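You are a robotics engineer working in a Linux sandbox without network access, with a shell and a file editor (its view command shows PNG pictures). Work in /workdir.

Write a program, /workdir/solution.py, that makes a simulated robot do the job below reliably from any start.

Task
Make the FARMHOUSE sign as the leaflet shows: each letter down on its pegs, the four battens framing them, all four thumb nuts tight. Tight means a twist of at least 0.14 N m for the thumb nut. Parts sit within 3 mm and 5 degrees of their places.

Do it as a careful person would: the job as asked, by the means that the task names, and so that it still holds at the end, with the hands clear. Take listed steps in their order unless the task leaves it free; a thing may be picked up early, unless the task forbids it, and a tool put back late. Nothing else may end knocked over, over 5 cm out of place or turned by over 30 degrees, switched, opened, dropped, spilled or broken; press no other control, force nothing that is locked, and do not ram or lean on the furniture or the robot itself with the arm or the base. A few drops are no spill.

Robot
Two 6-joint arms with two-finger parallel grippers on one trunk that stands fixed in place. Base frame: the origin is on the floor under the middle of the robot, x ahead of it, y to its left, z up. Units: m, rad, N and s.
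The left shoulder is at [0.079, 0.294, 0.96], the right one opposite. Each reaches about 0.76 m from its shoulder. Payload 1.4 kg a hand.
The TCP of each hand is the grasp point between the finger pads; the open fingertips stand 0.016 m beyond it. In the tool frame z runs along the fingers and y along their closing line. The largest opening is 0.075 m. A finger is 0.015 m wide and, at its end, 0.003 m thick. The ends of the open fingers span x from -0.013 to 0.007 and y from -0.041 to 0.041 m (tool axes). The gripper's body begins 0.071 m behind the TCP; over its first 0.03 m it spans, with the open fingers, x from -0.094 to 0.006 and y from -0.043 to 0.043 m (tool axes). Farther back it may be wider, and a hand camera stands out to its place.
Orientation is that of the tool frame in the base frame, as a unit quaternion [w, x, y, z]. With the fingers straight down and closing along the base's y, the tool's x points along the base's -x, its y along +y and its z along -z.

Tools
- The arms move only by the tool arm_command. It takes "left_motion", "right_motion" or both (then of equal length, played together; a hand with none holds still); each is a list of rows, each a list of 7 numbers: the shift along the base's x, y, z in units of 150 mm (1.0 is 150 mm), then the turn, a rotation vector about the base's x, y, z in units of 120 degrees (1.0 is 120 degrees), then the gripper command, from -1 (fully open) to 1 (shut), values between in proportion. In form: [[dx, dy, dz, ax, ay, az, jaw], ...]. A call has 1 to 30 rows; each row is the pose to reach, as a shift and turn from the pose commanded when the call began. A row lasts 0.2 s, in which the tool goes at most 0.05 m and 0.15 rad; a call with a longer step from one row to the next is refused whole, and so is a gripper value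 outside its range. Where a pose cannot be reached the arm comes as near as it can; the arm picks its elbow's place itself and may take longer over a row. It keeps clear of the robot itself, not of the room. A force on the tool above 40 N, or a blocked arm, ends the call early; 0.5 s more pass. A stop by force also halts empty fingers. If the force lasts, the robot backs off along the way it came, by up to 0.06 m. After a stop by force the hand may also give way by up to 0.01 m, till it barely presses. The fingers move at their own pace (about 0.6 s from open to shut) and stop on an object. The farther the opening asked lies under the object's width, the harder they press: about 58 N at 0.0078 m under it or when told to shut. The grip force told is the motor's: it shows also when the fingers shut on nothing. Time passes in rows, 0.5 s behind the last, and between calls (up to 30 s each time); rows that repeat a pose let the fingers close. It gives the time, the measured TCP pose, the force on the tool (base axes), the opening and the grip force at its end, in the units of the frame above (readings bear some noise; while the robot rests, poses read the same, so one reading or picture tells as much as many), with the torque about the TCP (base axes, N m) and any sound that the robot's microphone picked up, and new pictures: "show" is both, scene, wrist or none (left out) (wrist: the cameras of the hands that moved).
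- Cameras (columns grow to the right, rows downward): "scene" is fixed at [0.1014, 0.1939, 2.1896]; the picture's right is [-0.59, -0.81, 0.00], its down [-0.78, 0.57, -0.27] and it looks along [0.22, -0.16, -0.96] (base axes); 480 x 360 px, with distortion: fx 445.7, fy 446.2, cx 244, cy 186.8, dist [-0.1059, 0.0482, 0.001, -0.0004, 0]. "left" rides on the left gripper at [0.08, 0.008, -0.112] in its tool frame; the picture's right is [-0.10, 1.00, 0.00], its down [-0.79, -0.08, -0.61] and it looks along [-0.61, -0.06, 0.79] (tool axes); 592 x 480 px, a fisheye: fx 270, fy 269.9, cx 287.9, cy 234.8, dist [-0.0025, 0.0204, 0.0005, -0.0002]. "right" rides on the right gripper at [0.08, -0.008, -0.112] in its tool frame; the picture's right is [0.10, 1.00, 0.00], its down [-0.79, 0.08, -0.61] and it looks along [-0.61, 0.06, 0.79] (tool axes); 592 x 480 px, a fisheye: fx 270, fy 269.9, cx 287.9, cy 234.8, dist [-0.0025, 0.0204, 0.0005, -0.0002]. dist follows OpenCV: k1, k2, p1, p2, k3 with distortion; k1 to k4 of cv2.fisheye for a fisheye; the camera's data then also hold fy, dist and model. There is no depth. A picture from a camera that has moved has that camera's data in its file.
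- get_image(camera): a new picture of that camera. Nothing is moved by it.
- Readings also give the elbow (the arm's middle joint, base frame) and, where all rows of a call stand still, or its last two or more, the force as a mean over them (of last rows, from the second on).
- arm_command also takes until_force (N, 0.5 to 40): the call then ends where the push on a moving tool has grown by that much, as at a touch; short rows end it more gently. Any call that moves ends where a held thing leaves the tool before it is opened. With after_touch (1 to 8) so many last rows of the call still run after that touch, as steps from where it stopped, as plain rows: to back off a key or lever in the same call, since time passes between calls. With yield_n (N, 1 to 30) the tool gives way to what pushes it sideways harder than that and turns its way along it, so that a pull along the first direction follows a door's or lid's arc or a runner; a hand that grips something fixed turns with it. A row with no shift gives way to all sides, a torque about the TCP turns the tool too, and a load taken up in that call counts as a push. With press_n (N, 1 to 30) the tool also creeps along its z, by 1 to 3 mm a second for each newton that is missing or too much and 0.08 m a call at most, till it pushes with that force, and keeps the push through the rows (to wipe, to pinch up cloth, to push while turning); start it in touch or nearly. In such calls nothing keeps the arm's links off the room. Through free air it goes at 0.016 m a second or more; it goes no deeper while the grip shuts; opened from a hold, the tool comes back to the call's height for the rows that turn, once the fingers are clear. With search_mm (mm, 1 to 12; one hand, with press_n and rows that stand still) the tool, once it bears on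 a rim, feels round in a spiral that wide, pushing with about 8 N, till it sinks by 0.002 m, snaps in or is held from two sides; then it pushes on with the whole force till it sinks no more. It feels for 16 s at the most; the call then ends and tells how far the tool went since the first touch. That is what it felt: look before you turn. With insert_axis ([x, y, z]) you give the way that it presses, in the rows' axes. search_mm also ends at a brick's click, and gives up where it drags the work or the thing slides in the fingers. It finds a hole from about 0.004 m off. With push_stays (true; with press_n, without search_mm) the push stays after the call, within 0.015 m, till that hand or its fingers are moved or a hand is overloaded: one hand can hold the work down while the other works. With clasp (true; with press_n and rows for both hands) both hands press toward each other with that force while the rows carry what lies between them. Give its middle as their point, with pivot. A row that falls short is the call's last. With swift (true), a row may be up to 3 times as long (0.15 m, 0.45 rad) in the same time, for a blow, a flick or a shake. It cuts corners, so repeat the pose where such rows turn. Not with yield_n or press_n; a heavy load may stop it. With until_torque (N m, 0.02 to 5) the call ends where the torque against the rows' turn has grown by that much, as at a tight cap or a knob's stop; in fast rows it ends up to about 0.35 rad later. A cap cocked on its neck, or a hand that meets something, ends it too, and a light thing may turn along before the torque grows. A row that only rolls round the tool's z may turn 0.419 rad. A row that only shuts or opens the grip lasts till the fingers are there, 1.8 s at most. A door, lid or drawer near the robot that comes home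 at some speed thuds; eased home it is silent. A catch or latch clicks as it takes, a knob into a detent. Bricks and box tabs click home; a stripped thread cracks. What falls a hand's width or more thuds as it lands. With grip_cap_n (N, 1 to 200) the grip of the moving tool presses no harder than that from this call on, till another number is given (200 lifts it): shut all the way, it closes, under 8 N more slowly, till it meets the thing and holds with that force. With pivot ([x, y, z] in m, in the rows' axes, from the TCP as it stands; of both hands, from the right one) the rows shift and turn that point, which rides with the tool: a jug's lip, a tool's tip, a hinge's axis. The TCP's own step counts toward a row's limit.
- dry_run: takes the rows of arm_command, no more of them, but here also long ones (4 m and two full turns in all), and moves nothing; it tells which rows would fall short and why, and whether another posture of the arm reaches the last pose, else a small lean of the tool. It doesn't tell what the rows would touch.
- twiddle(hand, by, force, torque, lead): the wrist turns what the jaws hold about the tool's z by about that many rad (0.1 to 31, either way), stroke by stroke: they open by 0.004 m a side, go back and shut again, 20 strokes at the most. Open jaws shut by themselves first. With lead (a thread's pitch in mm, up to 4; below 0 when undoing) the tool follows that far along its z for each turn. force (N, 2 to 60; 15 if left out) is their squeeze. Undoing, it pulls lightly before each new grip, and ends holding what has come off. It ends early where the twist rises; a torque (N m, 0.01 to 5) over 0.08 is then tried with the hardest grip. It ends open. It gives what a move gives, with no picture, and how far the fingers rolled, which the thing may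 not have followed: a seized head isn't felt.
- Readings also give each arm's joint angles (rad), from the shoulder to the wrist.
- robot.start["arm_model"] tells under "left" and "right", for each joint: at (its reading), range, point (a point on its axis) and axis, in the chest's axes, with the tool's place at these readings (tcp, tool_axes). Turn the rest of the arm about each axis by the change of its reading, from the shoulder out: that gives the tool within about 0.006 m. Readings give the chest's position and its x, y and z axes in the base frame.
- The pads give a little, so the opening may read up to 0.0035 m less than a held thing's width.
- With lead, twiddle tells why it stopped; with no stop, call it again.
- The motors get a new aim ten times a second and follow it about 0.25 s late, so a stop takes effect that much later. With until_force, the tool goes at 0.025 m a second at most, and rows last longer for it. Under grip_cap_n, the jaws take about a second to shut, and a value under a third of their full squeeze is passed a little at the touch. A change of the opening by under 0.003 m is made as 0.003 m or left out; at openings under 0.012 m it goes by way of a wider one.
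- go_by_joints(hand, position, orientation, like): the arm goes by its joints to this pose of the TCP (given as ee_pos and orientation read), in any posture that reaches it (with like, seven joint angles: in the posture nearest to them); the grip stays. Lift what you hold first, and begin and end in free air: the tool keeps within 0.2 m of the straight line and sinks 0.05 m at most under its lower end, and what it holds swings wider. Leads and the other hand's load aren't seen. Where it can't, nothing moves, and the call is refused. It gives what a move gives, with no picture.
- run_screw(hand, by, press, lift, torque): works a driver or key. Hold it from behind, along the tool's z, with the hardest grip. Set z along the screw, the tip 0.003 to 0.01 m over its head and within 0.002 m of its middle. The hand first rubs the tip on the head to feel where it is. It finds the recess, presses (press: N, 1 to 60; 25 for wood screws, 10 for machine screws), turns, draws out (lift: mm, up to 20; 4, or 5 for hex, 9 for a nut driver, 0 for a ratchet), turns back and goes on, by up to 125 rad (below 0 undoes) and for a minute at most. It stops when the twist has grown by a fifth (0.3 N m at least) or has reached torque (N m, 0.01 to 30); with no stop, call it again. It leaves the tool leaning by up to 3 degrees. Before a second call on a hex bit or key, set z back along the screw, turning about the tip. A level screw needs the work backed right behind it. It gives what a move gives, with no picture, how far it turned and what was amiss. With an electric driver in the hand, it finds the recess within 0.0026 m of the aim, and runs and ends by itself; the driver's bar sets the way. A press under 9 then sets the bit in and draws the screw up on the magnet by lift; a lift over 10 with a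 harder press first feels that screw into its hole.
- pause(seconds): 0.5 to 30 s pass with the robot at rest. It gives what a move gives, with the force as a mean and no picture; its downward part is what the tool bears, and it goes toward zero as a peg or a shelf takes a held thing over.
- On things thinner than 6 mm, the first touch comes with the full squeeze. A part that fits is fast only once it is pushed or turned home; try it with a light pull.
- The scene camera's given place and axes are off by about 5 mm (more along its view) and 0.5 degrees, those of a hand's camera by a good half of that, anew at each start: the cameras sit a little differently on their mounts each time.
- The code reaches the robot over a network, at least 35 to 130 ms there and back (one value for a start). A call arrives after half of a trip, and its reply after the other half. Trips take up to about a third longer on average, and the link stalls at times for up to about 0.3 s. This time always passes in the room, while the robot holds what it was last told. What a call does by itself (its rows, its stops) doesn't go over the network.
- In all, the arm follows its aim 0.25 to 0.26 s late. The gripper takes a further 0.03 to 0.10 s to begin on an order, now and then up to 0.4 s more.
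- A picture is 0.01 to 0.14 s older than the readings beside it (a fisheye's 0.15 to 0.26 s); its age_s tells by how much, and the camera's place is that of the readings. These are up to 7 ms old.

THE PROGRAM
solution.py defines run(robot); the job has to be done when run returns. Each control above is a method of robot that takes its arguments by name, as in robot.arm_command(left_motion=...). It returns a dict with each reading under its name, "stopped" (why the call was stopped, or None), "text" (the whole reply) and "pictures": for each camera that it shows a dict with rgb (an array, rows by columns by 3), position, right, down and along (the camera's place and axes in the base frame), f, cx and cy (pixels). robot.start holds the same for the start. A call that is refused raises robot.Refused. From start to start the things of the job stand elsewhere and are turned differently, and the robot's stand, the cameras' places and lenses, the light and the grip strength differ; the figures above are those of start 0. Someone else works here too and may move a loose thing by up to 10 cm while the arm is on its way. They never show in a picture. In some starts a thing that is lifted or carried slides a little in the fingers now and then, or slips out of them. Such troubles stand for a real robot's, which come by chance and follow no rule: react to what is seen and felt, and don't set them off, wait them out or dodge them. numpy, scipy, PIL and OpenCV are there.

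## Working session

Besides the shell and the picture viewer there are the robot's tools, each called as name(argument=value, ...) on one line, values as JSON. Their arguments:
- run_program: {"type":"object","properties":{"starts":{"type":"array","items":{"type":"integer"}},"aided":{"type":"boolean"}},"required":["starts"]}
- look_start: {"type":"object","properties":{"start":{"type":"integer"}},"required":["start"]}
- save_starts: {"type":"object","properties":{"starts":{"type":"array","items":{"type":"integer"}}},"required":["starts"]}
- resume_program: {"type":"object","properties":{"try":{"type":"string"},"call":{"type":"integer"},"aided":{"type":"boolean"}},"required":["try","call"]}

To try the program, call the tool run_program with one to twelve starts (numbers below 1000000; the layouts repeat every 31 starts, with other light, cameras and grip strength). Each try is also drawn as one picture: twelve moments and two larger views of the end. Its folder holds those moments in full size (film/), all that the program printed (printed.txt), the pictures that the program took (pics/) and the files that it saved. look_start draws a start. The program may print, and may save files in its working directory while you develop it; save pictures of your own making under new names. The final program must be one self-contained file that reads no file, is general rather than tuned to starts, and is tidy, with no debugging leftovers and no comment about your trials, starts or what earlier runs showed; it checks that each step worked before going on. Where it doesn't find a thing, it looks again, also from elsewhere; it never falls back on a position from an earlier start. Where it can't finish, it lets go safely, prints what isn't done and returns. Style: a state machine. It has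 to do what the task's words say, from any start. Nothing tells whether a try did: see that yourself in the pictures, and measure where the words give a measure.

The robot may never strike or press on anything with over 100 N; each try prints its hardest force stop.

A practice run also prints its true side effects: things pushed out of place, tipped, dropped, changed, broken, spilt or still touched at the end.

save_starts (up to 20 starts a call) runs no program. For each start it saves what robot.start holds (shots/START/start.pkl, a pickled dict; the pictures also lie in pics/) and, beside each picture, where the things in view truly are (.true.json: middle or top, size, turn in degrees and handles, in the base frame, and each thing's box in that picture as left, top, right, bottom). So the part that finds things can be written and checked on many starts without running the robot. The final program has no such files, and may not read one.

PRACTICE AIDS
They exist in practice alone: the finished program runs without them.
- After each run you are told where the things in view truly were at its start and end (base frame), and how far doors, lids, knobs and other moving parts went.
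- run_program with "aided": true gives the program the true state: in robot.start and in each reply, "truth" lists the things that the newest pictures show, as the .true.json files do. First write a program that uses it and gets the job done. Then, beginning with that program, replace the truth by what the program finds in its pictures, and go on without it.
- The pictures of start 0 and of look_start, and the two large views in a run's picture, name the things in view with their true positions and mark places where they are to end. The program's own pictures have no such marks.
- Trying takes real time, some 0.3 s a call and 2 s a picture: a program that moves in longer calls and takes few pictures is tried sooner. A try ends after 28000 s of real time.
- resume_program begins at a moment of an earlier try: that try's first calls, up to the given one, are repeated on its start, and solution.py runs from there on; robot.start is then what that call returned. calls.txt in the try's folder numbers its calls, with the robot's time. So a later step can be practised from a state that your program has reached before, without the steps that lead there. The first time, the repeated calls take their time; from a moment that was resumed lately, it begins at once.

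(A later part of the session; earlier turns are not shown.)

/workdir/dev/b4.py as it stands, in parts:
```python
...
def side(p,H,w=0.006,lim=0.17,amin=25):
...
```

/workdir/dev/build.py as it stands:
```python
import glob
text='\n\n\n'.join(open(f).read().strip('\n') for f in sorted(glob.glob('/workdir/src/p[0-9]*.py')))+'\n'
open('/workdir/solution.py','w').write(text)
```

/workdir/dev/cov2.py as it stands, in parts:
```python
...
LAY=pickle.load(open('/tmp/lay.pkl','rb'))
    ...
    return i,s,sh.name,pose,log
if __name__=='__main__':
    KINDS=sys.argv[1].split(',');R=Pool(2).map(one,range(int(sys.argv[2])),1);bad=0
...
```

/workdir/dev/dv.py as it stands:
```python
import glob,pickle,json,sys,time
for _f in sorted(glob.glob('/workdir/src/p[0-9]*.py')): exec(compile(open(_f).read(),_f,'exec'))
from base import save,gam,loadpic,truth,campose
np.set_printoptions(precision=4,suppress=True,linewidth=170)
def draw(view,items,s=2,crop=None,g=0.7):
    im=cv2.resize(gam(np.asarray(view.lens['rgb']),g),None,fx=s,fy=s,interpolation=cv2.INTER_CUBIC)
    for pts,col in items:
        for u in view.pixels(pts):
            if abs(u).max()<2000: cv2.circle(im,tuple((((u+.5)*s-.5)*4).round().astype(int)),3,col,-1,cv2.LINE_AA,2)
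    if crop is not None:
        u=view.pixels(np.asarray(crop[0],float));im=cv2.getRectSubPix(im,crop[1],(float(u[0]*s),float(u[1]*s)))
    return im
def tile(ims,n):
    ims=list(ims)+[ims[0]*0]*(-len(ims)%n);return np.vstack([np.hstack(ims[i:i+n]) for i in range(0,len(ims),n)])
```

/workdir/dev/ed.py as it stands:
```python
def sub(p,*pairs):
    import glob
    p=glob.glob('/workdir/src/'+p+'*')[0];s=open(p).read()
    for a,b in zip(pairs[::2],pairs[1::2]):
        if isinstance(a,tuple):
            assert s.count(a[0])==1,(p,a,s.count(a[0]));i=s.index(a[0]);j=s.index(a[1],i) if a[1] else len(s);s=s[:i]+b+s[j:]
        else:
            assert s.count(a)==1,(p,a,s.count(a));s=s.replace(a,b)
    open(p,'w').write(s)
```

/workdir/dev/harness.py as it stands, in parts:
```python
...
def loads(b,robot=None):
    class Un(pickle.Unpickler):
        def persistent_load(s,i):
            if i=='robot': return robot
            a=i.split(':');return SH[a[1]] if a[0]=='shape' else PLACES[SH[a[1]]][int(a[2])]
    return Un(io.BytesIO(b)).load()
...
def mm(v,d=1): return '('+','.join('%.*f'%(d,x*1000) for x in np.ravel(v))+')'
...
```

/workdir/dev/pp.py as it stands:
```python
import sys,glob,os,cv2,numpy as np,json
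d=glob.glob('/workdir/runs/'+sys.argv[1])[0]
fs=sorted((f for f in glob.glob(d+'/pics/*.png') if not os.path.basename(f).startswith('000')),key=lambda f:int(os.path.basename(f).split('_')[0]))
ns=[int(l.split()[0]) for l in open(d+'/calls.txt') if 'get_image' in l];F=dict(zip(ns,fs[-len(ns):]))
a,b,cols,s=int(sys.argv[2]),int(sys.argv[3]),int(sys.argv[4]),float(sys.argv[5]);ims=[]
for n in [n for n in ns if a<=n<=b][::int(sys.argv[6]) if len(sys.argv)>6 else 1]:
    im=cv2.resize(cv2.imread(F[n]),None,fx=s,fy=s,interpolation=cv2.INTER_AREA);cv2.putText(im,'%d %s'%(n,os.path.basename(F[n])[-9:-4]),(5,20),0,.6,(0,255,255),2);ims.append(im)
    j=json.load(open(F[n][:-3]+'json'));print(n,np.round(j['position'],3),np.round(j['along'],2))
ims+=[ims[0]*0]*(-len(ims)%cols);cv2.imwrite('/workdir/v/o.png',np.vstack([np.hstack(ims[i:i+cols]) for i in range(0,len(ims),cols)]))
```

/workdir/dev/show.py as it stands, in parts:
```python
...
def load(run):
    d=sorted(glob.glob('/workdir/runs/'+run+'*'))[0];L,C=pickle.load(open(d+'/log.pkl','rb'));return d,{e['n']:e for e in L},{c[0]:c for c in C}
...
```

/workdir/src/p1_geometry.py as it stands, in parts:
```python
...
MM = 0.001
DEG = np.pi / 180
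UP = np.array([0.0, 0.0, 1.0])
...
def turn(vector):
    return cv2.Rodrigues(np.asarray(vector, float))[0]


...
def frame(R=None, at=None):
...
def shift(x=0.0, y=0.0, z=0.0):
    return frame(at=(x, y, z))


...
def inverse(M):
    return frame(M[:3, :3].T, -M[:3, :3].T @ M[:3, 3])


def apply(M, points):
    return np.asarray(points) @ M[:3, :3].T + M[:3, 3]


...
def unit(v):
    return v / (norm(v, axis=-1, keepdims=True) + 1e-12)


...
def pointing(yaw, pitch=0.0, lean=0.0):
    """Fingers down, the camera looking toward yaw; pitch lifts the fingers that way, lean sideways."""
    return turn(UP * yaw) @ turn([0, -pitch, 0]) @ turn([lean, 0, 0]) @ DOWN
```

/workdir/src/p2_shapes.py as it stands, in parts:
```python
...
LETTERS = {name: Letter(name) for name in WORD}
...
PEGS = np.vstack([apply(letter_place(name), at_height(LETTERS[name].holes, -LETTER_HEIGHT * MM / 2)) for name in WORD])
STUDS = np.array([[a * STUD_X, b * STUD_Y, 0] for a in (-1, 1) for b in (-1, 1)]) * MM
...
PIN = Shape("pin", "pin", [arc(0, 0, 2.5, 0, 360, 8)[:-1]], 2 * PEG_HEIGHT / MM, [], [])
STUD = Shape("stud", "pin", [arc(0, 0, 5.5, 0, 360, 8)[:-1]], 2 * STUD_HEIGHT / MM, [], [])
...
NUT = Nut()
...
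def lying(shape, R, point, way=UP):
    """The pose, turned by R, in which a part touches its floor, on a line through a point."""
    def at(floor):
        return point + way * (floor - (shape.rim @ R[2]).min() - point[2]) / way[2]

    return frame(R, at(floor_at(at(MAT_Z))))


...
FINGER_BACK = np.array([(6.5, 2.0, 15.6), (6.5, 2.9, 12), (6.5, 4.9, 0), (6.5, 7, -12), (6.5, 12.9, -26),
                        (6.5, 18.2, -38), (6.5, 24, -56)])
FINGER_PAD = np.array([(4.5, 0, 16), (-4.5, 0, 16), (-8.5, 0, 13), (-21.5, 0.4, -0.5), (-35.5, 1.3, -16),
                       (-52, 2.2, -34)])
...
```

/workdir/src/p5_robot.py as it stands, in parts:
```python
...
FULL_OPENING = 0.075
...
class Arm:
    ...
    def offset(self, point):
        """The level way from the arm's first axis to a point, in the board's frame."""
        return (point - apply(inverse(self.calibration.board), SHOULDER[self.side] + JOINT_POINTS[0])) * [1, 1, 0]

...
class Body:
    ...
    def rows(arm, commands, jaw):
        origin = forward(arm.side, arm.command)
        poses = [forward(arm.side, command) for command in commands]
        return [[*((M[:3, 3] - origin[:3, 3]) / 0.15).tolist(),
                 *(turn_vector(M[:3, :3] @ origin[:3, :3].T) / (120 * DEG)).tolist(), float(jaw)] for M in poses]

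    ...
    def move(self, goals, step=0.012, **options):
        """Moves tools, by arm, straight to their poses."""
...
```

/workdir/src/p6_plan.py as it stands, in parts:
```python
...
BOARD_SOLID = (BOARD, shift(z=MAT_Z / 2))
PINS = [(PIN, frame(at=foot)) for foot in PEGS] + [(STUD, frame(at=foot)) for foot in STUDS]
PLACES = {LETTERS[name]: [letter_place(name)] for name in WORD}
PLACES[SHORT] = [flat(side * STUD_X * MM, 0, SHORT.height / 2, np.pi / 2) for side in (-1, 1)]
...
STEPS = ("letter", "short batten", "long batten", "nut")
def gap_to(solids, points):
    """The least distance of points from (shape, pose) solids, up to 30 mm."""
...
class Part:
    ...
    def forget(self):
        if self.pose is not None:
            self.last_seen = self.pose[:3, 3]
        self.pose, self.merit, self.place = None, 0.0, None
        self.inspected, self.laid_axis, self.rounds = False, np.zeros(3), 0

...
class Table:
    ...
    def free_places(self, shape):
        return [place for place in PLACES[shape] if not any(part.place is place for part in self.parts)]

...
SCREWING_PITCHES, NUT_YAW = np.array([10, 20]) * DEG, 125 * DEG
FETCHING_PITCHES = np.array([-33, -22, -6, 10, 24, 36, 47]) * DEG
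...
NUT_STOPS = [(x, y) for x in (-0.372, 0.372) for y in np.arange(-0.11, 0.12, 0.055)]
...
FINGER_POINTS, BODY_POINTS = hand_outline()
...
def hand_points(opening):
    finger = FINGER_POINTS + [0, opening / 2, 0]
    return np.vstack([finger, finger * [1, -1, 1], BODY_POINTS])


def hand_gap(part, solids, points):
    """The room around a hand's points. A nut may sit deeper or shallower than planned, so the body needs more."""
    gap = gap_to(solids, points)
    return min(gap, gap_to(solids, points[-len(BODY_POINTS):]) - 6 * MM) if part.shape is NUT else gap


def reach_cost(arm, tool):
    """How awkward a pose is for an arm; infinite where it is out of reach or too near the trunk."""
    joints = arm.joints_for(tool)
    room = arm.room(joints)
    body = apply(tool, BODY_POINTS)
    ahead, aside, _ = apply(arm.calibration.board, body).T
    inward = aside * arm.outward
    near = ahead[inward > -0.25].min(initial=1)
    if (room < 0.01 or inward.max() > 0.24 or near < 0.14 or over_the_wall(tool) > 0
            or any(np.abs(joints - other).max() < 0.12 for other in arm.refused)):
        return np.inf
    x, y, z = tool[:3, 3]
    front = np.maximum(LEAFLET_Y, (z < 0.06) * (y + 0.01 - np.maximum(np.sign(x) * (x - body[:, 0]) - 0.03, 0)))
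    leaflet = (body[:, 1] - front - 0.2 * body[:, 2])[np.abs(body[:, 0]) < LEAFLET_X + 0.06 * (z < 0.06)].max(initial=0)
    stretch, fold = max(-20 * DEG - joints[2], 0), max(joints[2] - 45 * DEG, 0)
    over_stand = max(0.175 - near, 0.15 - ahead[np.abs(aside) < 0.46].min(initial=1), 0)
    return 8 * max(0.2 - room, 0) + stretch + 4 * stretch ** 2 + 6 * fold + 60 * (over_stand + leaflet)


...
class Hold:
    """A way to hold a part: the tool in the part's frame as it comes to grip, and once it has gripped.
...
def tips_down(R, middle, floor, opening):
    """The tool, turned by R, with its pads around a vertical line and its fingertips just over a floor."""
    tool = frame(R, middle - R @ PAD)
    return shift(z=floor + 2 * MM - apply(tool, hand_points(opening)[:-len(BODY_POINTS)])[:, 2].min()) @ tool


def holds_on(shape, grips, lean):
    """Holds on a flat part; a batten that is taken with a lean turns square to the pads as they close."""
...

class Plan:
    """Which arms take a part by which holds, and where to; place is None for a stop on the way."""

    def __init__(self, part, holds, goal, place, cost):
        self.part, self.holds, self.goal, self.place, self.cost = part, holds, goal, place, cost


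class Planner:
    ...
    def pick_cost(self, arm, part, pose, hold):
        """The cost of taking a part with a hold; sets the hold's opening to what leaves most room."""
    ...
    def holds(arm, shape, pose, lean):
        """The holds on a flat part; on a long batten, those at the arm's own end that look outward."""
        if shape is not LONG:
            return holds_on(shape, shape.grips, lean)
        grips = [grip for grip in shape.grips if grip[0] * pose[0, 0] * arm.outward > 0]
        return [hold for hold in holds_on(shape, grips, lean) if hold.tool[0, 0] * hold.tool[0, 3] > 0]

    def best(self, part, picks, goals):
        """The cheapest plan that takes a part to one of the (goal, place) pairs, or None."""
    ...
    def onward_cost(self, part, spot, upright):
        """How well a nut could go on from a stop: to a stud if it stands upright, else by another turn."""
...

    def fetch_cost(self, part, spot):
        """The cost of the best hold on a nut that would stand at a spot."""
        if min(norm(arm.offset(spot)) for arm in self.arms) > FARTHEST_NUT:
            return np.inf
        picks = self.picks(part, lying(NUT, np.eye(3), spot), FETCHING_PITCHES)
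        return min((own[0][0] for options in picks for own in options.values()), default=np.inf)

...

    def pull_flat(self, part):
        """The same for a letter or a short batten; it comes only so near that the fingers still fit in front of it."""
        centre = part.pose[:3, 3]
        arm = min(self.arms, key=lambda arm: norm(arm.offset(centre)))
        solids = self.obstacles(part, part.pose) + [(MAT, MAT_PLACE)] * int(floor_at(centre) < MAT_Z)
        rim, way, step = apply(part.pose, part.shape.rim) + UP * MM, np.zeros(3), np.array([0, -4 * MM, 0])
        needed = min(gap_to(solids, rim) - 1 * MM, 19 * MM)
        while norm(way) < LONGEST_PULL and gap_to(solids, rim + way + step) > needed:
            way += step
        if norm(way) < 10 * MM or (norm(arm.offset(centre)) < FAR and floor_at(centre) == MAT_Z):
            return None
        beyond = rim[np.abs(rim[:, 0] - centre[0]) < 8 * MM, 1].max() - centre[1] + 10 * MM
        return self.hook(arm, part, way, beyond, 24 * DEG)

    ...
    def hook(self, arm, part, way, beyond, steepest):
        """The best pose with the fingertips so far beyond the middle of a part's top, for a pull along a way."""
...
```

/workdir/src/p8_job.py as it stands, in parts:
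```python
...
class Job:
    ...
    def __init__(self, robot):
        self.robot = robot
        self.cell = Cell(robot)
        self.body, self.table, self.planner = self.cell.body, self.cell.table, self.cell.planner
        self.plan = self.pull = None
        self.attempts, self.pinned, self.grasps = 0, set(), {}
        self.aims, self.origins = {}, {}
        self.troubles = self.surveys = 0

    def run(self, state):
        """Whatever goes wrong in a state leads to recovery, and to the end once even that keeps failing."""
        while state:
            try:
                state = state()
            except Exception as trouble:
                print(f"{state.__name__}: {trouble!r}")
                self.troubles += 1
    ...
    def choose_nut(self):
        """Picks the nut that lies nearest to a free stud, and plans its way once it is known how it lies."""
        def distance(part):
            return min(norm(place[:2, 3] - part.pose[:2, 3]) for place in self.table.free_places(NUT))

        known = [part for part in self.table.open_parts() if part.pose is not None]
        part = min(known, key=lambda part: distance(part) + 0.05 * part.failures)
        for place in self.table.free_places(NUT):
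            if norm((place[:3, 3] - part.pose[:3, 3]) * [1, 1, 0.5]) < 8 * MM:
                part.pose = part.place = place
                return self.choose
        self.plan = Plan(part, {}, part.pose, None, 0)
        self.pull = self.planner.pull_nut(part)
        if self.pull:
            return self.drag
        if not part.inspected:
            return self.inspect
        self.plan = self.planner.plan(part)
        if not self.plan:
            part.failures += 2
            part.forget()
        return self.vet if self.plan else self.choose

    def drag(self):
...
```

View /workdir/runs/035_start177/film.png

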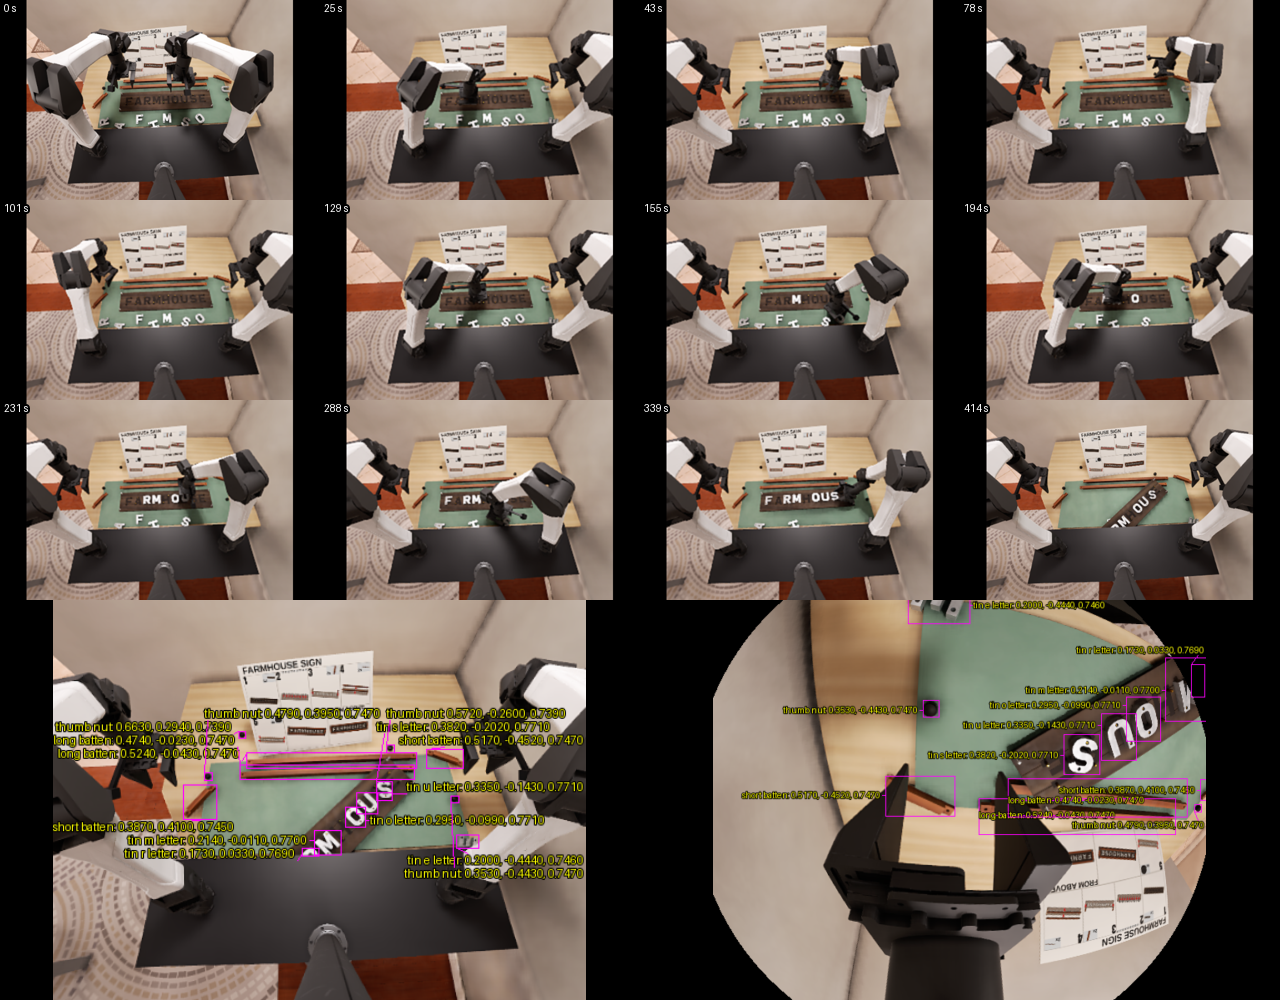

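```bash
cd /workdir; python3 -c "
import cv2
im=cv2.imread('runs/035_start177/film/10_339s.png');print(im.shape)
h,w=im.shape[:2]
c=im[int(h*.25):int(h*.7),int(w*.45):int(w*.95)]
cv2.imwrite('v/o2.png',cv2.resize(c,None,fx=4,fy=4,interpolation=cv2.INTER_CUBIC))
"; python3 dev/pp.py 035_start177 200 275 4 0.5; sed -n 196,216p runs/035_start177/calls.txt
```

```text
(400, 640, 3)
208 [ 0.219 -0.138  0.927] [-0.03  0.07 -1.  ]
210 [ 0.223 -0.142  0.912] [-0.05  0.1  -0.99]
216 [ 0.223 -0.143  0.92 ] [-0.02  0.09 -1.  ]
219 [ 0.354 -0.212  0.927] [ 0.1  -0.06 -0.99]
221 [ 0.353 -0.208  0.916] [ 0.09 -0.09 -0.99]
223 [ 0.354 -0.207  0.919] [ 0.1  -0.08 -0.99]
225 [ 0.354 -0.206  0.921] [ 0.08 -0.08 -0.99]
231 [ 0.348 -0.206  0.929] [ 0.1  -0.09 -0.99]
260 [ 0.253 -0.142  0.966] [ 0.68  0.17 -0.71]
196 290.7 s arm_command
197 291.6 s go_by_joints
198 292.7 s pause
199 294.3 s arm_command
200 298.3 s arm_command
201 298.4 s dry_run
202 298.8 s dry_run
203 298.9 s dry_run
204 299.0 s dry_run
205 299.1 s dry_run
206 303.4 s arm_command
207 304.6 s arm_command
208 304.7 s get_image
209 306.4 s arm_command
210 306.5 s get_image
211 308.2 s arm_command
212 309.4 s arm_command
213 310.6 s arm_command
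214 312.1 s arm_command
215 313.7 s arm_command
216 313.8 s get_image
```

View /workdir/v/o2.png

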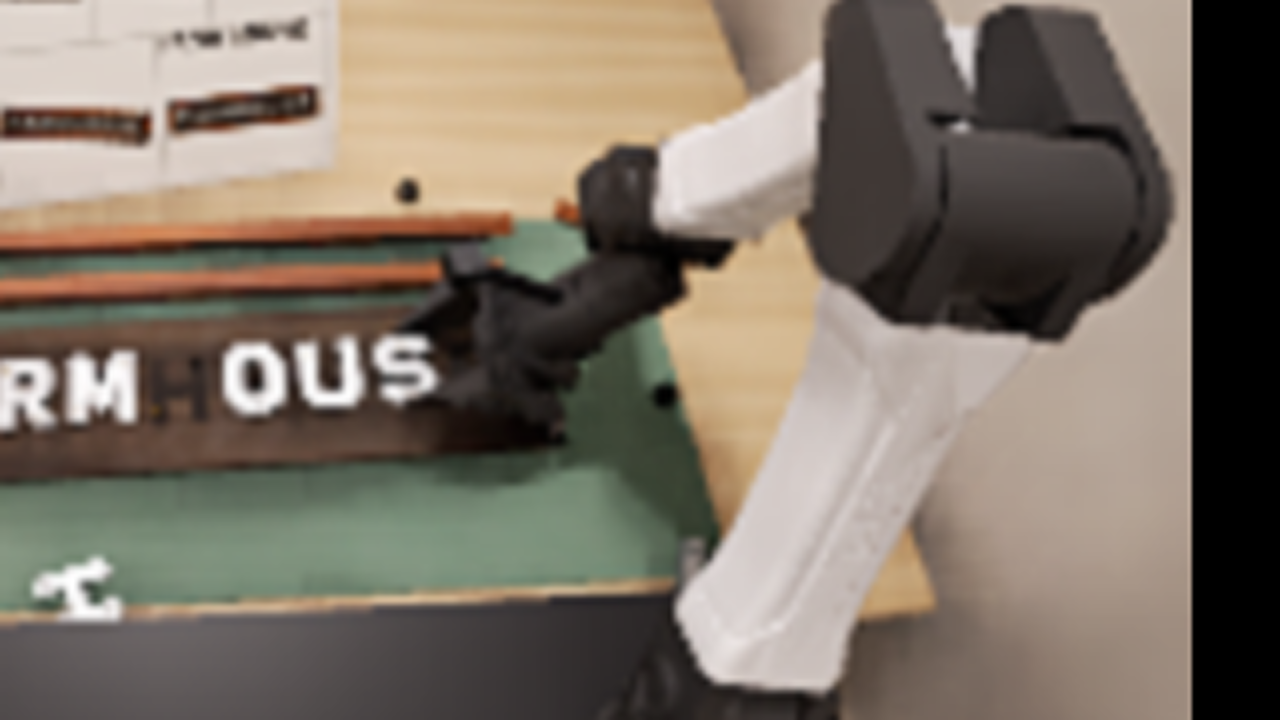

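View /workdir/v/o.png

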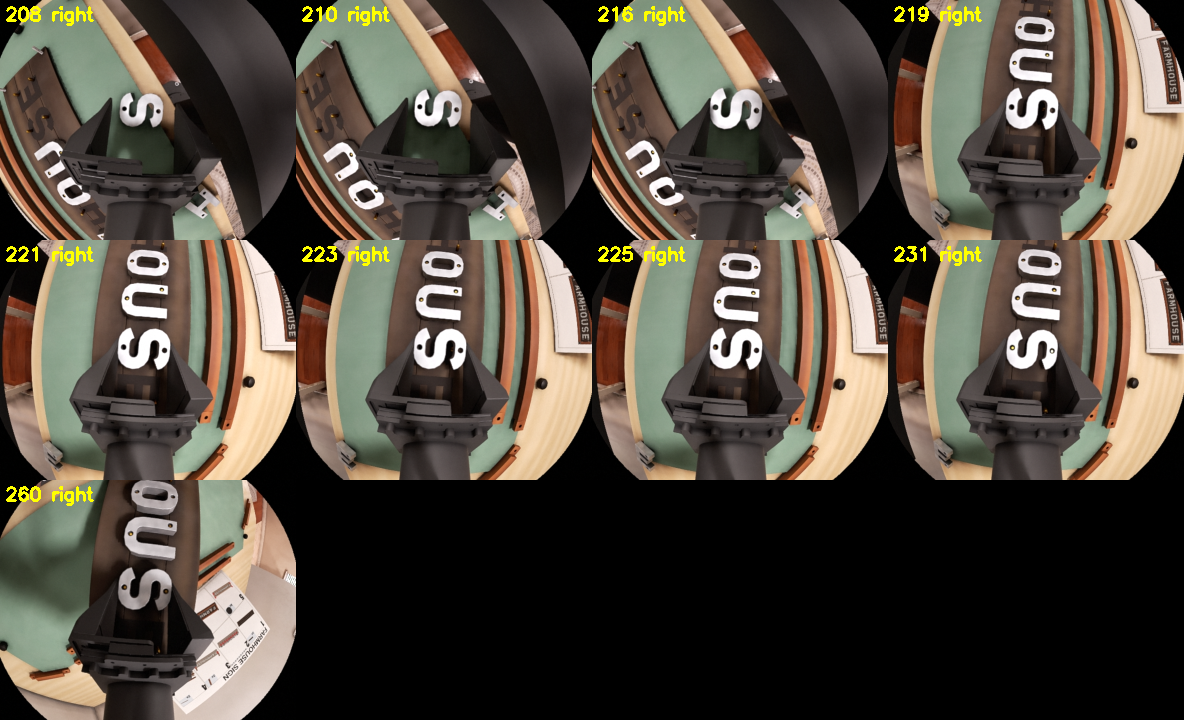

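```bash
cd /workdir/dev; cat > st3.py <<'E'
from show import *
ST=PINS[-4:]
for name in 'FARMHOUSE':
    sh=LETTERS[name];goal=PLACES[sh][0];rows={}
    for h in holds_on(sh,sh.grips,0):
        tool=goal@h.tool;p=round(np.arcsin(tool[2,0])/-DEG)
        pts=apply(tool,hand_points(h.width+5*MM));g=gap_to(PINS+[BOARD_SOLID],pts)
        gs=gap_to(ST,apply(tool,hand_points(min(h.width+8*MM,FULL_OPENING))))
        if g>0.5*MM and gs<.02: rows.setdefault(p,[]).append('%.0f(w%.0f)'%(gs*1e3,h.width*1e3))
    for p in rows: print(name,'%.0f'%(goal[0,3]*1e3),p,*rows[p])
print(FINGER_BACK,FINGER_PAD)
E
python3 st3.py
```

```text
F -240 10 20(w36) 19(w58) 13(w58) 13(w58)
F -240 0 15(w36) 15(w36) 18(w36) 18(w36) 12(w58) 12(w58)
F -240 40 19(w36) 20(w36) 17(w36) 20(w36) 9(w58) 11(w58)
F -240 -12 10(w36) 11(w36) 10(w36) 13(w36) 8(w58) 8(w58)
F -240 -24 5(w36) 5(w36) 5(w36) 5(w36) 8(w58) 8(w58)
F -240 -35 3(w36) 3(w36) 2(w36) 3(w36) 6(w58) 6(w58)
F -240 20 17(w58) 18(w58) 15(w58) 18(w58)
F -240 30 14(w58) 14(w58) 19(w58)
A -180 -24 9(w58) 12(w58) 12(w58) 12(w58)
A -180 -35 6(w58) 6(w58)
S 180 -24 9(w58) 12(w58)
S 180 -35 6(w58) 6(w58)
E 240 0 20(w36) 20(w36) 13(w58) 14(w58)
E 240 -12 13(w36) 13(w36) 13(w36) 13(w36) 10(w58) 10(w58)
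E 240 -24 10(w36) 11(w36) 10(w36) 11(w36) 5(w58) 5(w58)
E 240 -35 8(w36) 8(w36) 8(w36) 8(w36) 4(w58) 4(w58)
E 240 10 19(w58)
E 240 40 17(w58) 20(w58)
[[  6.5   2.   15.6]
 [  6.5   2.9  12. ]
 [  6.5   4.9   0. ]
 [  6.5   7.  -12. ]
 [  6.5  12.9 -26. ]
 [  6.5  18.2 -38. ]
 [  6.5  24.  -56. ]] [[  4.5   0.   16. ]
 [ -4.5   0.   16. ]
 [ -8.5   0.   13. ]
 [-21.5   0.4  -0.5]
 [-35.5   1.3 -16. ]
 [-52.    2.2 -34. ]]
```

```bash
cd /workdir/dev; python3 pp.py 035_start175 655 700 4 0.5; grep -n "def lying" -A14 ../src/*.py; grep -n "def resting" -A25 ../src/*.py; grep -n "MAT_EDGE" ../src/*.py | head -3; python3 -c "
import pickle;L=pickle.load(open('/tmp/lay.pkl','rb'));print(list(L)); print([(k,L[k][0]) for k in L if int(k)%31 in (20,22)])"
```

```text
660 [ 0.674 -0.238  0.861] [-0.04  0.85 -0.53]
668 [ 0.464 -0.196  0.887] [ 0.93  0.07 -0.35]
671 [ 0.509 -0.161  0.808] [ 0.97 -0.19 -0.14]
674 [ 0.584 -0.313  0.804] [ 0.43  0.9  -0.12]
677 [ 0.529 -0.264  0.805] [ 0.82  0.56 -0.15]
680 [ 0.514 -0.232  0.806] [ 0.93  0.32 -0.15]
682 [ 0.446 -0.193  0.889] [ 0.94  0.07 -0.35]
685 [ 0.505 -0.162  0.806] [ 0.97 -0.19 -0.15]
688 [ 0.582 -0.312  0.805] [ 0.43  0.9  -0.12]
691 [ 0.527 -0.264  0.805] [ 0.82  0.55 -0.15]
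694 [ 0.513 -0.232  0.806] [ 0.93  0.33 -0.15]
696 [ 0.445 -0.193  0.888] [ 0.94  0.07 -0.35]
699 [ 0.505 -0.161  0.806] [ 0.97 -0.19 -0.15]
../src/p2_shapes.py:293:def lying(shape, R, point, way=UP):
../src/p2_shapes.py-294-    """The pose, turned by R, in which a part touches its floor, on a line through a point."""
../src/p2_shapes.py-295-    def at(floor):
../src/p2_shapes.py-296-        return point + way * (floor - (shape.rim @ R[2]).min() - point[2]) / way[2]
../src/p2_shapes.py-297-
../src/p2_shapes.py-298-    return frame(R, at(floor_at(at(MAT_Z))))
../src/p2_shapes.py-299-
../src/p2_shapes.py-300-
../src/p2_shapes.py-301-def resting(shape, pose, eye=None):
../src/p2_shapes.py-302-    """The pose in which a part lies squarely on its floor, if it nearly does; it keeps its line of sight."""
../src/p2_shapes.py-303-    centre, tilt = pose[:3, 3], tilt_of(pose)
../src/p2_shapes.py-304-    stable = NUT.TILTS[np.abs(NUT.TILTS - tilt).argmin()] if shape is NUT else 0.0
../src/p2_shapes.py-305-    R = turn(unit(np.cross(UP, pose[:3, 2])) * (stable - tilt)) @ pose[:3, :3]
../src/p2_shapes.py-306-    rest = lying(shape, R, centre, UP if eye is None else eye - centre)
../src/p2_shapes.py-307-    return pose if abs(rest[2, 3] - centre[2]) > 12 * MM or (shape is not NUT and tilt > 4 * DEG) else rest
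../src/p2_shapes.py:301:def resting(shape, pose, eye=None):
../src/p2_shapes.py-302-    """The pose in which a part lies squarely on its floor, if it nearly does; it keeps its line of sight."""
../src/p2_shapes.py-303-    centre, tilt = pose[:3, 3], tilt_of(pose)
../src/p2_shapes.py-304-    stable = NUT.TILTS[np.abs(NUT.TILTS - tilt).argmin()] if shape is NUT else 0.0
../src/p2_shapes.py-305-    R = turn(unit(np.cross(UP, pose[:3, 2])) * (stable - tilt)) @ pose[:3, :3]
../src/p2_shapes.py-306-    rest = lying(shape, R, centre, UP if eye is None else eye - centre)
../src/p2_shapes.py-307-    return pose if abs(rest[2, 3] - centre[2]) > 12 * MM or (shape is not NUT and tilt > 4 * DEG) else rest
../src/p2_shapes.py-308-
../src/p2_shapes.py-309-
../src/p2_shapes.py-310-def post_edges(feet, radius, low, high, channel, eye):
../src/p2_shapes.py-311-    """The two sides of upright round posts, as they show from the eye."""
../src/p2_shapes.py-312-    rows = []
../src/p2_shapes.py-313-    for foot in feet:
../src/p2_shapes.py-314-        toward = unit((eye - foot) * [1, 1, 0])
../src/p2_shapes.py-315-        across = np.cross(UP, toward)
../src/p2_shapes.py-316-        for z in np.arange(low, high, 2 * MM):
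../src/p2_shapes.py-317-            for sign in (1, -1):
../src/p2_shapes.py-318-                rows.append(np.r_[foot + sign * radius * across + z * UP, sign * UP, channel])
../src/p2_shapes.py-319-    return np.array(rows)
../src/p2_shapes.py-320-
../src/p2_shapes.py-321-
../src/p2_shapes.py-322-# One finger in the tool's frame, with the jaws shut: the outer edge on the camera's side, and the
../src/p2_shapes.py-323-# far edge of its pad.
../src/p2_shapes.py-324-FINGER_BACK = np.array([(6.5, 2.0, 15.6), (6.5, 2.9, 12), (6.5, 4.9, 0), (6.5, 7, -12), (6.5, 12.9, -26),
../src/p2_shapes.py-325-                        (6.5, 18.2, -38), (6.5, 24, -56)])
../src/p2_shapes.py-326-FINGER_PAD = np.array([(4.5, 0, 16), (-4.5, 0, 16), (-8.5, 0, 13), (-21.5, 0.4, -0.5), (-35.5, 1.3, -16),
../src/p2_shapes.py:177:MAT_EDGE = MAT_PLACE[1, 3] + MAT.outline[:, 1].max()
../src/p6_plan.py:451:        if top[1] < MAT_EDGE or np.isfinite(self.fetch_cost(part, top)):
../src/p6_plan.py:456:                for y in {max(back, MAT_EDGE + 20 * MM - top[1]) for back in (-0.03, -0.06, -0.09)}]
[0, 17, 5, 3, 14, 2, 25, 1, 4, 7, 10, 15, 18, 24, 13, 16, 21, 23, 27, 8, 9, 26, 12, 20, 19, 29, 6]
[(20, array([ 0.47067681, -0.06768604,  0.75109575, -1.53042317]))]
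```

View /workdir/v/o.png

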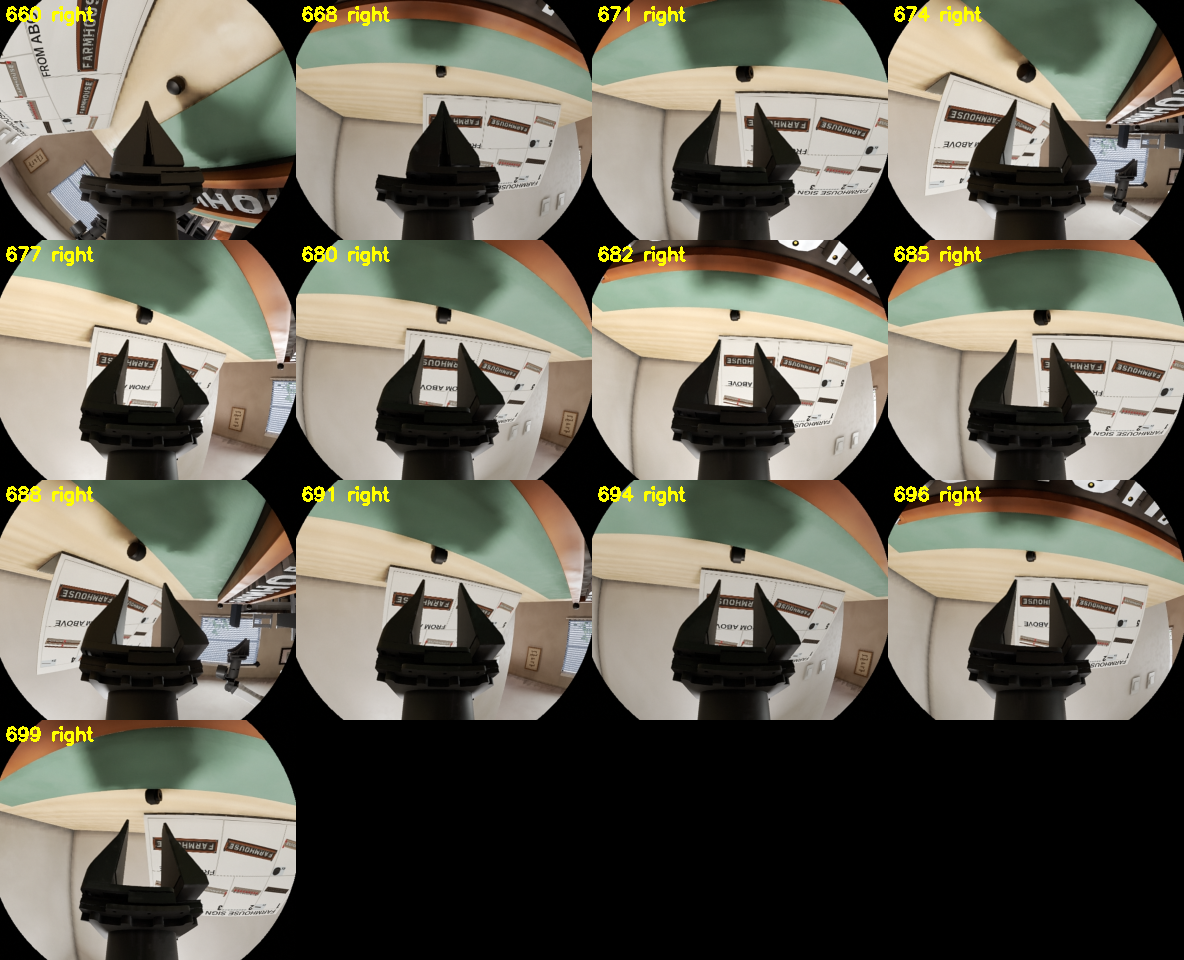

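```bash
cd /workdir; sed -n 288,310p src/p8_job.py; grep -n "class Nut" -A32 src/p2_shapes.py; grep -rn "lay.pkl" dev/*.py | head; python3 - <<'E'
import pickle
L=pickle.load(open('/tmp/lay.pkl','rb'))
print(L[10][0]);print([(n,(p[:3,3]*1000).round()) for n,p in L[10][1]])
E
ls shots | tr '\n' ' '
```

```text
        height = STUD_HEIGHT + 18 * MM + LONG.height / 2
        for pose in (self.cell.load.pose, above):
            self.body.move(self.tools_for(shift(z=height - pose[2, 3]) @ pose), 0.012, free=False)

    def lay_down(self):
        """Sets the part down at its stop on the mat."""
        for height, push in ((6 * MM, None), (0, -1.5 * UP)):
            self.sight_load()
            self.body.move(self.tools_for(shift(z=height) @ self.plan.goal), 0.005, free=False, push=push)
        return self.release

    def holes(self, pose, arm):
        """The lower ends of the held part's holes at a pose; of a long batten, the one at this arm's end."""
        shape = self.plan.part.shape
        if shape is LONG:
            return apply(pose, at_height([shape.holes[self.cell.end_of(arm, pose)]], 0))
        return apply(pose, at_height(shape.holes, -shape.height / 2))

    def align(self):
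        """Steers the holes over their pegs or studs, just above the tips. A nut that did not come up is on its stud."""
        part = self.plan.part
        stray = np.interp(self.attempts, (0, 1, 4, 7), (0, 0, 1.2, 1.2) if part.shape is NUT else (0, 1, 2, 3)) * MM
        tips = shift(*(stray * unit(spiral(self.attempts)) + UP * ENGAGE[part.shape.kind])) @ self.plan.goal
248:class Nut(Shape):
249-    """A thumb nut: two round bodies, the knob and the collar. It can lie at each of the TILTS."""
250-
251-    # Radius and height as they show: against a bright ground, black looks smaller than it is.
252-    PROFILE = [(3, -8.4), (6.9, -8.4), (6.9, -3.7), (10.5, -3.7), (10.5, 5), (8.3, 8), (4, 8.5)]
253-    TILTS = np.array([0, 54, 90, 122, 180]) * DEG
254-    WIDTH = 21 * MM
255-    # Between the fingers its outline shows it this much nearer than it is.
256-    NEARER = 2.2 * MM
257-
258-    def __init__(self):
259-        super().__init__("thumb nut", "nut", [arc(0, 0, 11, 0, 360, 16)[:-1]], 18.0, [(0, 0)], [])
260-        self.rings = [at_height(arc(0, 0, radius, 0, 360, 24)[:-1], z) for radius, z in self.PROFILE]
261-        self.bodies = [np.vstack(self.rings[3:]), np.vstack(self.rings[1:3])]
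262-        self.rim = np.vstack(self.bodies)[::2] * 1.06 * MM
263-        self.bore = edges_along(self.rings[0][::-2], LIGHT, 1.0, 0.0)
264-
265-    def edges(self, eye):
266-        """The outline against what lies behind, and the bore if that shows."""
267-        ahead = unit(eye)
268-        right = unit(np.cross([0.36, 0.48, 0.8] if abs(ahead[2]) < 0.3 else [1, 0, 0], ahead))
269-        plane = np.array([right, np.cross(ahead, right)])
270-
271-        def on_plane(points):
272-            return np.float32((points - eye) @ plane.T / ((eye - points) @ ahead)[:, None] * norm(eye) / MM)
273-
274-        hulls = [body[cv2.convexHull(on_plane(body * MM), returnPoints=False)[:, 0]] for body in self.bodies]
275-        rows = [self.bore] if ahead[2] < -0.5 else []
276-        for own, other in (hulls, hulls[::-1]):
277-            edges, cover = edges_along(own, LIGHT, 1.5, 0.0), on_plane(other * MM)
278-            rows.append(edges[[cv2.pointPolygonTest(cover, at.tolist(), True) < -0.3 for at in on_plane(edges[:, :3])]])
279-        return np.vstack(rows)
280-
dev/cov1.py:13:pickle.dump(P,open('/tmp/lay.pkl','wb'));print(len(P))
dev/cov2.py:4:LAY=pickle.load(open('/tmp/lay.pkl','rb'))
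[ 0.36096172 -0.1519711   0.75011476 -1.64285263]
[('F', array([-435., -120.,   -5.])), ('A', array([-291., -127.,   -2.])), ('R', array([-382.,   10.,   -2.])), ('M', array([  -0., -125.,   -2.])), ('H', array([-151., -156.,   -2.])), ('O', array([ 166., -125.,   -2.])), ('U', array([ 332., -125.,   -2.])), ('S', array([  83., -125.,   -2.])), ('E', array([ 249., -125.,   -2.])), ('short batten', array([423., -30.,  -1.])), ('long batten', array([-10., 107.,  -1.])), ('long batten', array([  8., 156.,  -1.])), ('thumb nut', array([ 410., -122.,   -1.])), ('thumb nut', array([286., 231.,  -9.])), ('thumb nut', array([-445.,  -53.,   -9.])), ('thumb nut', array([-364.,  140.,   -1.]))]
0 1 10 11 12 13 14 15 16 17 18 19 2 20 21 22 23 24 25 26 27 28 29 3 30 4 5 6 7 8 9 
```

save_starts(starts=[177])

```text
shots/177: start.pkl, pics/000_scene.true.json, pics/000_right.true.json, pics/000_left.true.json
```

```bash
cd /workdir/dev; cat > x43.py <<'E'
from ed import sub
sub('p6',
'''PINS = [(PIN, frame(at=foot)) for foot in PEGS] + [(STUD, frame(at=foot)) for foot in STUDS]
''','''STUD_SOLIDS = [(STUD, frame(at=foot)) for foot in STUDS]
PINS = [(PIN, frame(at=foot)) for foot in PEGS] + STUD_SOLIDS
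''',
('def hand_gap(part, solids, points):','def reach_cost('),
'''def hand_gap(part, solids, points):
    """The room around a hand's points.

    The body needs more with a nut, which may sit deeper or shallower than planned, and with a letter, where the
    opening jaws could wedge between two studs.
    """
    gap, body = gap_to(solids, points), points[-len(BODY_POINTS):]
    if part.shape is NUT:
        return min(gap, gap_to(solids, body) - 6 * MM)
    return min(gap, gap_to(STUD_SOLIDS, body) - 15 * MM) if part.shape.kind == "letter" else gap


''',
'''class Plan:
''','''def holds_by_ends(pose):
    """Holds from face to face on a nut that lies on its side."""
    axis, centre = pose[:3, 2], pose[:3, 3]
    floor, heading = centre[2] + (NUT.rim @ pose[2, :3]).min(), np.arctan2(axis[1], axis[0])
    for flip in (90, -90):
        for skew in np.array([0, 10, -10, 20, -20]) * DEG:
            for pitch in FETCHING_PITCHES:
                R = pointing(heading + flip * DEG + skew, pitch)
                tool = inverse(pose) @ tips_down(R, centre + R[:, 2] * 3 * MM, floor, NUT.height + 20 * MM)
                yield Hold(tool, tool, NUT.height, abs(pitch - SCREWING_PITCHES[0]) + 4 * abs(skew), (20,), True)


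class Plan:
''',
'''        self.part, self.holds, self.goal, self.place, self.cost = part, holds, goal, place, cost
''','''        self.part, self.holds, self.goal, self.place, self.cost = part, holds, goal, place, cost
        self.hops = False
''',
'''    def fetch_cost(self, part, spot):
''','''    def hop(self, part):
        """For a nut whose knob the mat's edge shields: a plan that takes it by its ends onto the mat, or None."""
        pose, picks = part.pose, []
        if abs(pose[2, 2]) > 0.7:
            return None
        for arm in self.arms:
            costs = [(self.pick_cost(arm, part, pose, hold), hold) for hold in holds_by_ends(pose)]
            picks.append({arm: sorted((pair for pair in costs if np.isfinite(pair[0])), key=lambda pair: pair[0])})
        for spot in sorted(NUT_STOPS, key=lambda spot: norm(pose[:2, 3] - spot))[:4]:
            plan = np.isfinite(self.onward_cost(part, spot, False)) and self.best(
                part, picks, [(lying(NUT, pose[:3, :3], np.r_[spot, 0]), None)])
            if plan:
                plan.hops = True
                return plan
        return None

    def fetch_cost(self, part, spot):
''',
'''    def pull_flat(self, part):
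''','''    def nudge_nut(self, part):
        """The same for a nut that allows no hold as it lies: it is drawn a little nearer or aside."""
        arm = min(self.arms, key=lambda arm: norm(arm.offset(part.pose[:3, 3])))
        back = -30 * MM * unit(arm.offset(part.pose[:3, 3]))
        hooks = (self.hook(arm, part, turn(UP * aside * DEG) @ back, 17 * MM, 42 * DEG)
                 for aside in np.roll((0, 50, -50), part.failures))
        return next(filter(None, hooks), None)

    def pull_flat(self, part):
''')
sub('p8',
'''        self.plan = self.planner.plan(part)
        if not self.plan:
            part.failures += 2
            part.forget()
        return self.vet if self.plan else self.choose
''','''        plan = self.planner.plan(part) or self.planner.hop(part)
        if plan:
            self.plan = plan
            return self.vet
        self.pull = part.failures > 2 and self.planner.nudge_nut(part)
        if self.pull:
            return self.drag
        part.failures += 2
        part.forget()
        return self.choose
''',
'''        self.attempts, self.pinned, self.grasps = 0, set(), {}
        return self.carry
''','''        self.attempts, self.pinned, self.grasps = 0, set(), {}
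        return self.hop if self.plan.hops else self.carry

    def hop(self):
        """Sets a nut that is held by its ends down on the mat."""
        way = (self.plan.goal - self.plan.part.pose)[:3, 3]
        for rise, push in ((25 * MM, None), (5 * MM, None), (-2 * MM, -1.5 * UP)):
            self.body.move({arm: shift(*(way + UP * rise)) @ tool for arm, tool in self.origins.items()},
                           0.006, free=False, push=push)
        return self.release
''')
E
python3 x43.py; cd ..; python3 dev/build.py; python3 dev/lint.py; cd dev
cat > st4.py <<'E'
from cov2 import *
def setup(s,sh,pose):
    j=loads(B);j.cell.calibration.state[:4]=LAY[s][0];j.planner.tried=[]
    for p in j.table.parts: p.place=None;p.pose=None;p.failures=0
    for p in j.table.parts:
        if STEPS.index(p.shape.kind)<STEPS.index(sh.kind) or (sh.kind=='letter' and p.shape.kind=='letter' and p.shape is not sh): p.place=p.pose=j.table.free_places(p.shape)[0]
    same=[p for p in j.table.parts if p.shape is sh];part=same[0];part.pose=pose
    for p in same[1:]:
        p.place=p.pose=max(j.table.free_places(sh),key=lambda q:norm(q[:2,3]-pose[:2,3]))
    return j,part
def d(pl):
    return pl and '%s%.1f[%s]'%('hop' if pl.hops else 'stop' if pl.place is None else 'direct',pl.cost,' '.join('%s p%.0f'%(a.side[0],np.arcsin((pl.part.pose@h.coming)[2,0])/-DEG) for a,h in pl.holds.items()))
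def f(a):
    s,u,v,tilt,yaw=a;pose=lying(NUT,turn(UP*yaw*DEG)@turn([0,tilt*DEG,0]),np.array([u,v,0.]))
    j,part=setup(s,NUT,pose);part.failures=1;t=time.time()
    pl=j.planner.plan(part);o=[a,d(pl)]
    if not pl:
        pl=j.planner.hop(part);o+=[d(pl),'nudge',bool(j.planner.nudge_nut(part))]
        if pl: part.pose=pl.goal;o+=[mm(pl.goal[:3,3],0),d(j.planner.plan(part))]
    return o+['%.1fs'%(time.time()-t)]
if __name__=='__main__':
    A=[(20,.1,v,t,y) for v in (.187,) for t in (0,54,90,122,180) for y in ((0,) if t in (0,180) else (0,20,45,90,160,180,200,270,340))]
    for o in Pool(2).imap(f,A): print(*o,flush=True)
E
timeout 200 python3 st4.py
```

```text
unused []
unknown attrs set()
long []
(20, 0.1, 0.187, 0, 0) stop4.9[r p36] 2.3s
(20, 0.1, 0.187, 54, 0) None hop4.7[r p36] nudge True (70,120,1) stop2.9[r p36] 3.9s
(20, 0.1, 0.187, 54, 20) None hop5.5[r p36] nudge True (70,120,1) stop5.1[r p-22] 4.1s
(20, 0.1, 0.187, 54, 45) stop15.3[r p36] 0.4s
(20, 0.1, 0.187, 54, 90) stop11.9[r p36] 0.3s
(20, 0.1, 0.187, 54, 160) None hop6.1[r p36] nudge True (70,120,1) stop7.1[r p24] 2.2s
(20, 0.1, 0.187, 54, 180) None hop4.7[r p36] nudge True (70,120,1) stop6.3[r p36] 3.1s
(20, 0.1, 0.187, 54, 200) None hop5.5[r p36] nudge True (70,120,1) stop4.4[r p36] 3.4s
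(20, 0.1, 0.187, 54, 270) stop4.7[r p36] 2.3s
(20, 0.1, 0.187, 54, 340) None hop6.1[r p36] nudge True (70,120,1) stop1.2[r p36] 3.7s
(20, 0.1, 0.187, 90, 0) None hop4.7[r p36] nudge True (70,120,1) stop4.7[r p36] 2.3s
(20, 0.1, 0.187, 90, 20) None hop5.5[r p36] nudge True (70,120,1) stop7.1[r p-22] 3.2s
(20, 0.1, 0.187, 90, 45) stop18.9[r p36] 0.5s
(20, 0.1, 0.187, 90, 90) stop14.3[r p36] 0.5s
(20, 0.1, 0.187, 90, 160) None hop6.1[r p36] nudge True (70,120,1) stop10.5[r p36] 1.1s
(20, 0.1, 0.187, 90, 180) None hop4.7[r p36] nudge True (70,120,1) stop12.6[r p36] 1.4s
(20, 0.1, 0.187, 90, 200) None hop5.5[r p36] nudge True (70,120,1) stop6.5[r p36] 2.3s
(20, 0.1, 0.187, 90, 270) stop6.0[r p36] 1.3s
(20, 0.1, 0.187, 90, 340) None hop6.1[r p36] nudge True (70,120,1) stop2.4[r p36] 2.4s
(20, 0.1, 0.187, 122, 0) None hop4.7[r p36] nudge True (70,120,2) stop10.2[r p36] 1.9s
(20, 0.1, 0.187, 122, 20) None hop5.5[r p36] nudge True (70,120,2) stop12.3[r p-22] 1.7s
(20, 0.1, 0.187, 122, 45) None None nudge True 0.3s
(20, 0.1, 0.187, 122, 90) None None nudge True 0.3s
(20, 0.1, 0.187, 122, 160) None hop6.1[r p36] nudge True (70,120,2) stop12.7[r p24] 1.2s
(20, 0.1, 0.187, 122, 180) None hop4.7[r p36] nudge True (70,120,2) stop15.3[r p24] 1.4s
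(20, 0.1, 0.187, 122, 200) None hop5.5[r p36] nudge True (70,120,2) stop11.4[r p36] 1.4s
(20, 0.1, 0.187, 122, 270) stop11.9[r p36] 0.6s
(20, 0.1, 0.187, 122, 340) None hop6.1[r p36] nudge True (70,120,2) stop8.3[r p36] 1.4s
(20, 0.1, 0.187, 180, 0) stop14.7[r p36] 0.7s
```

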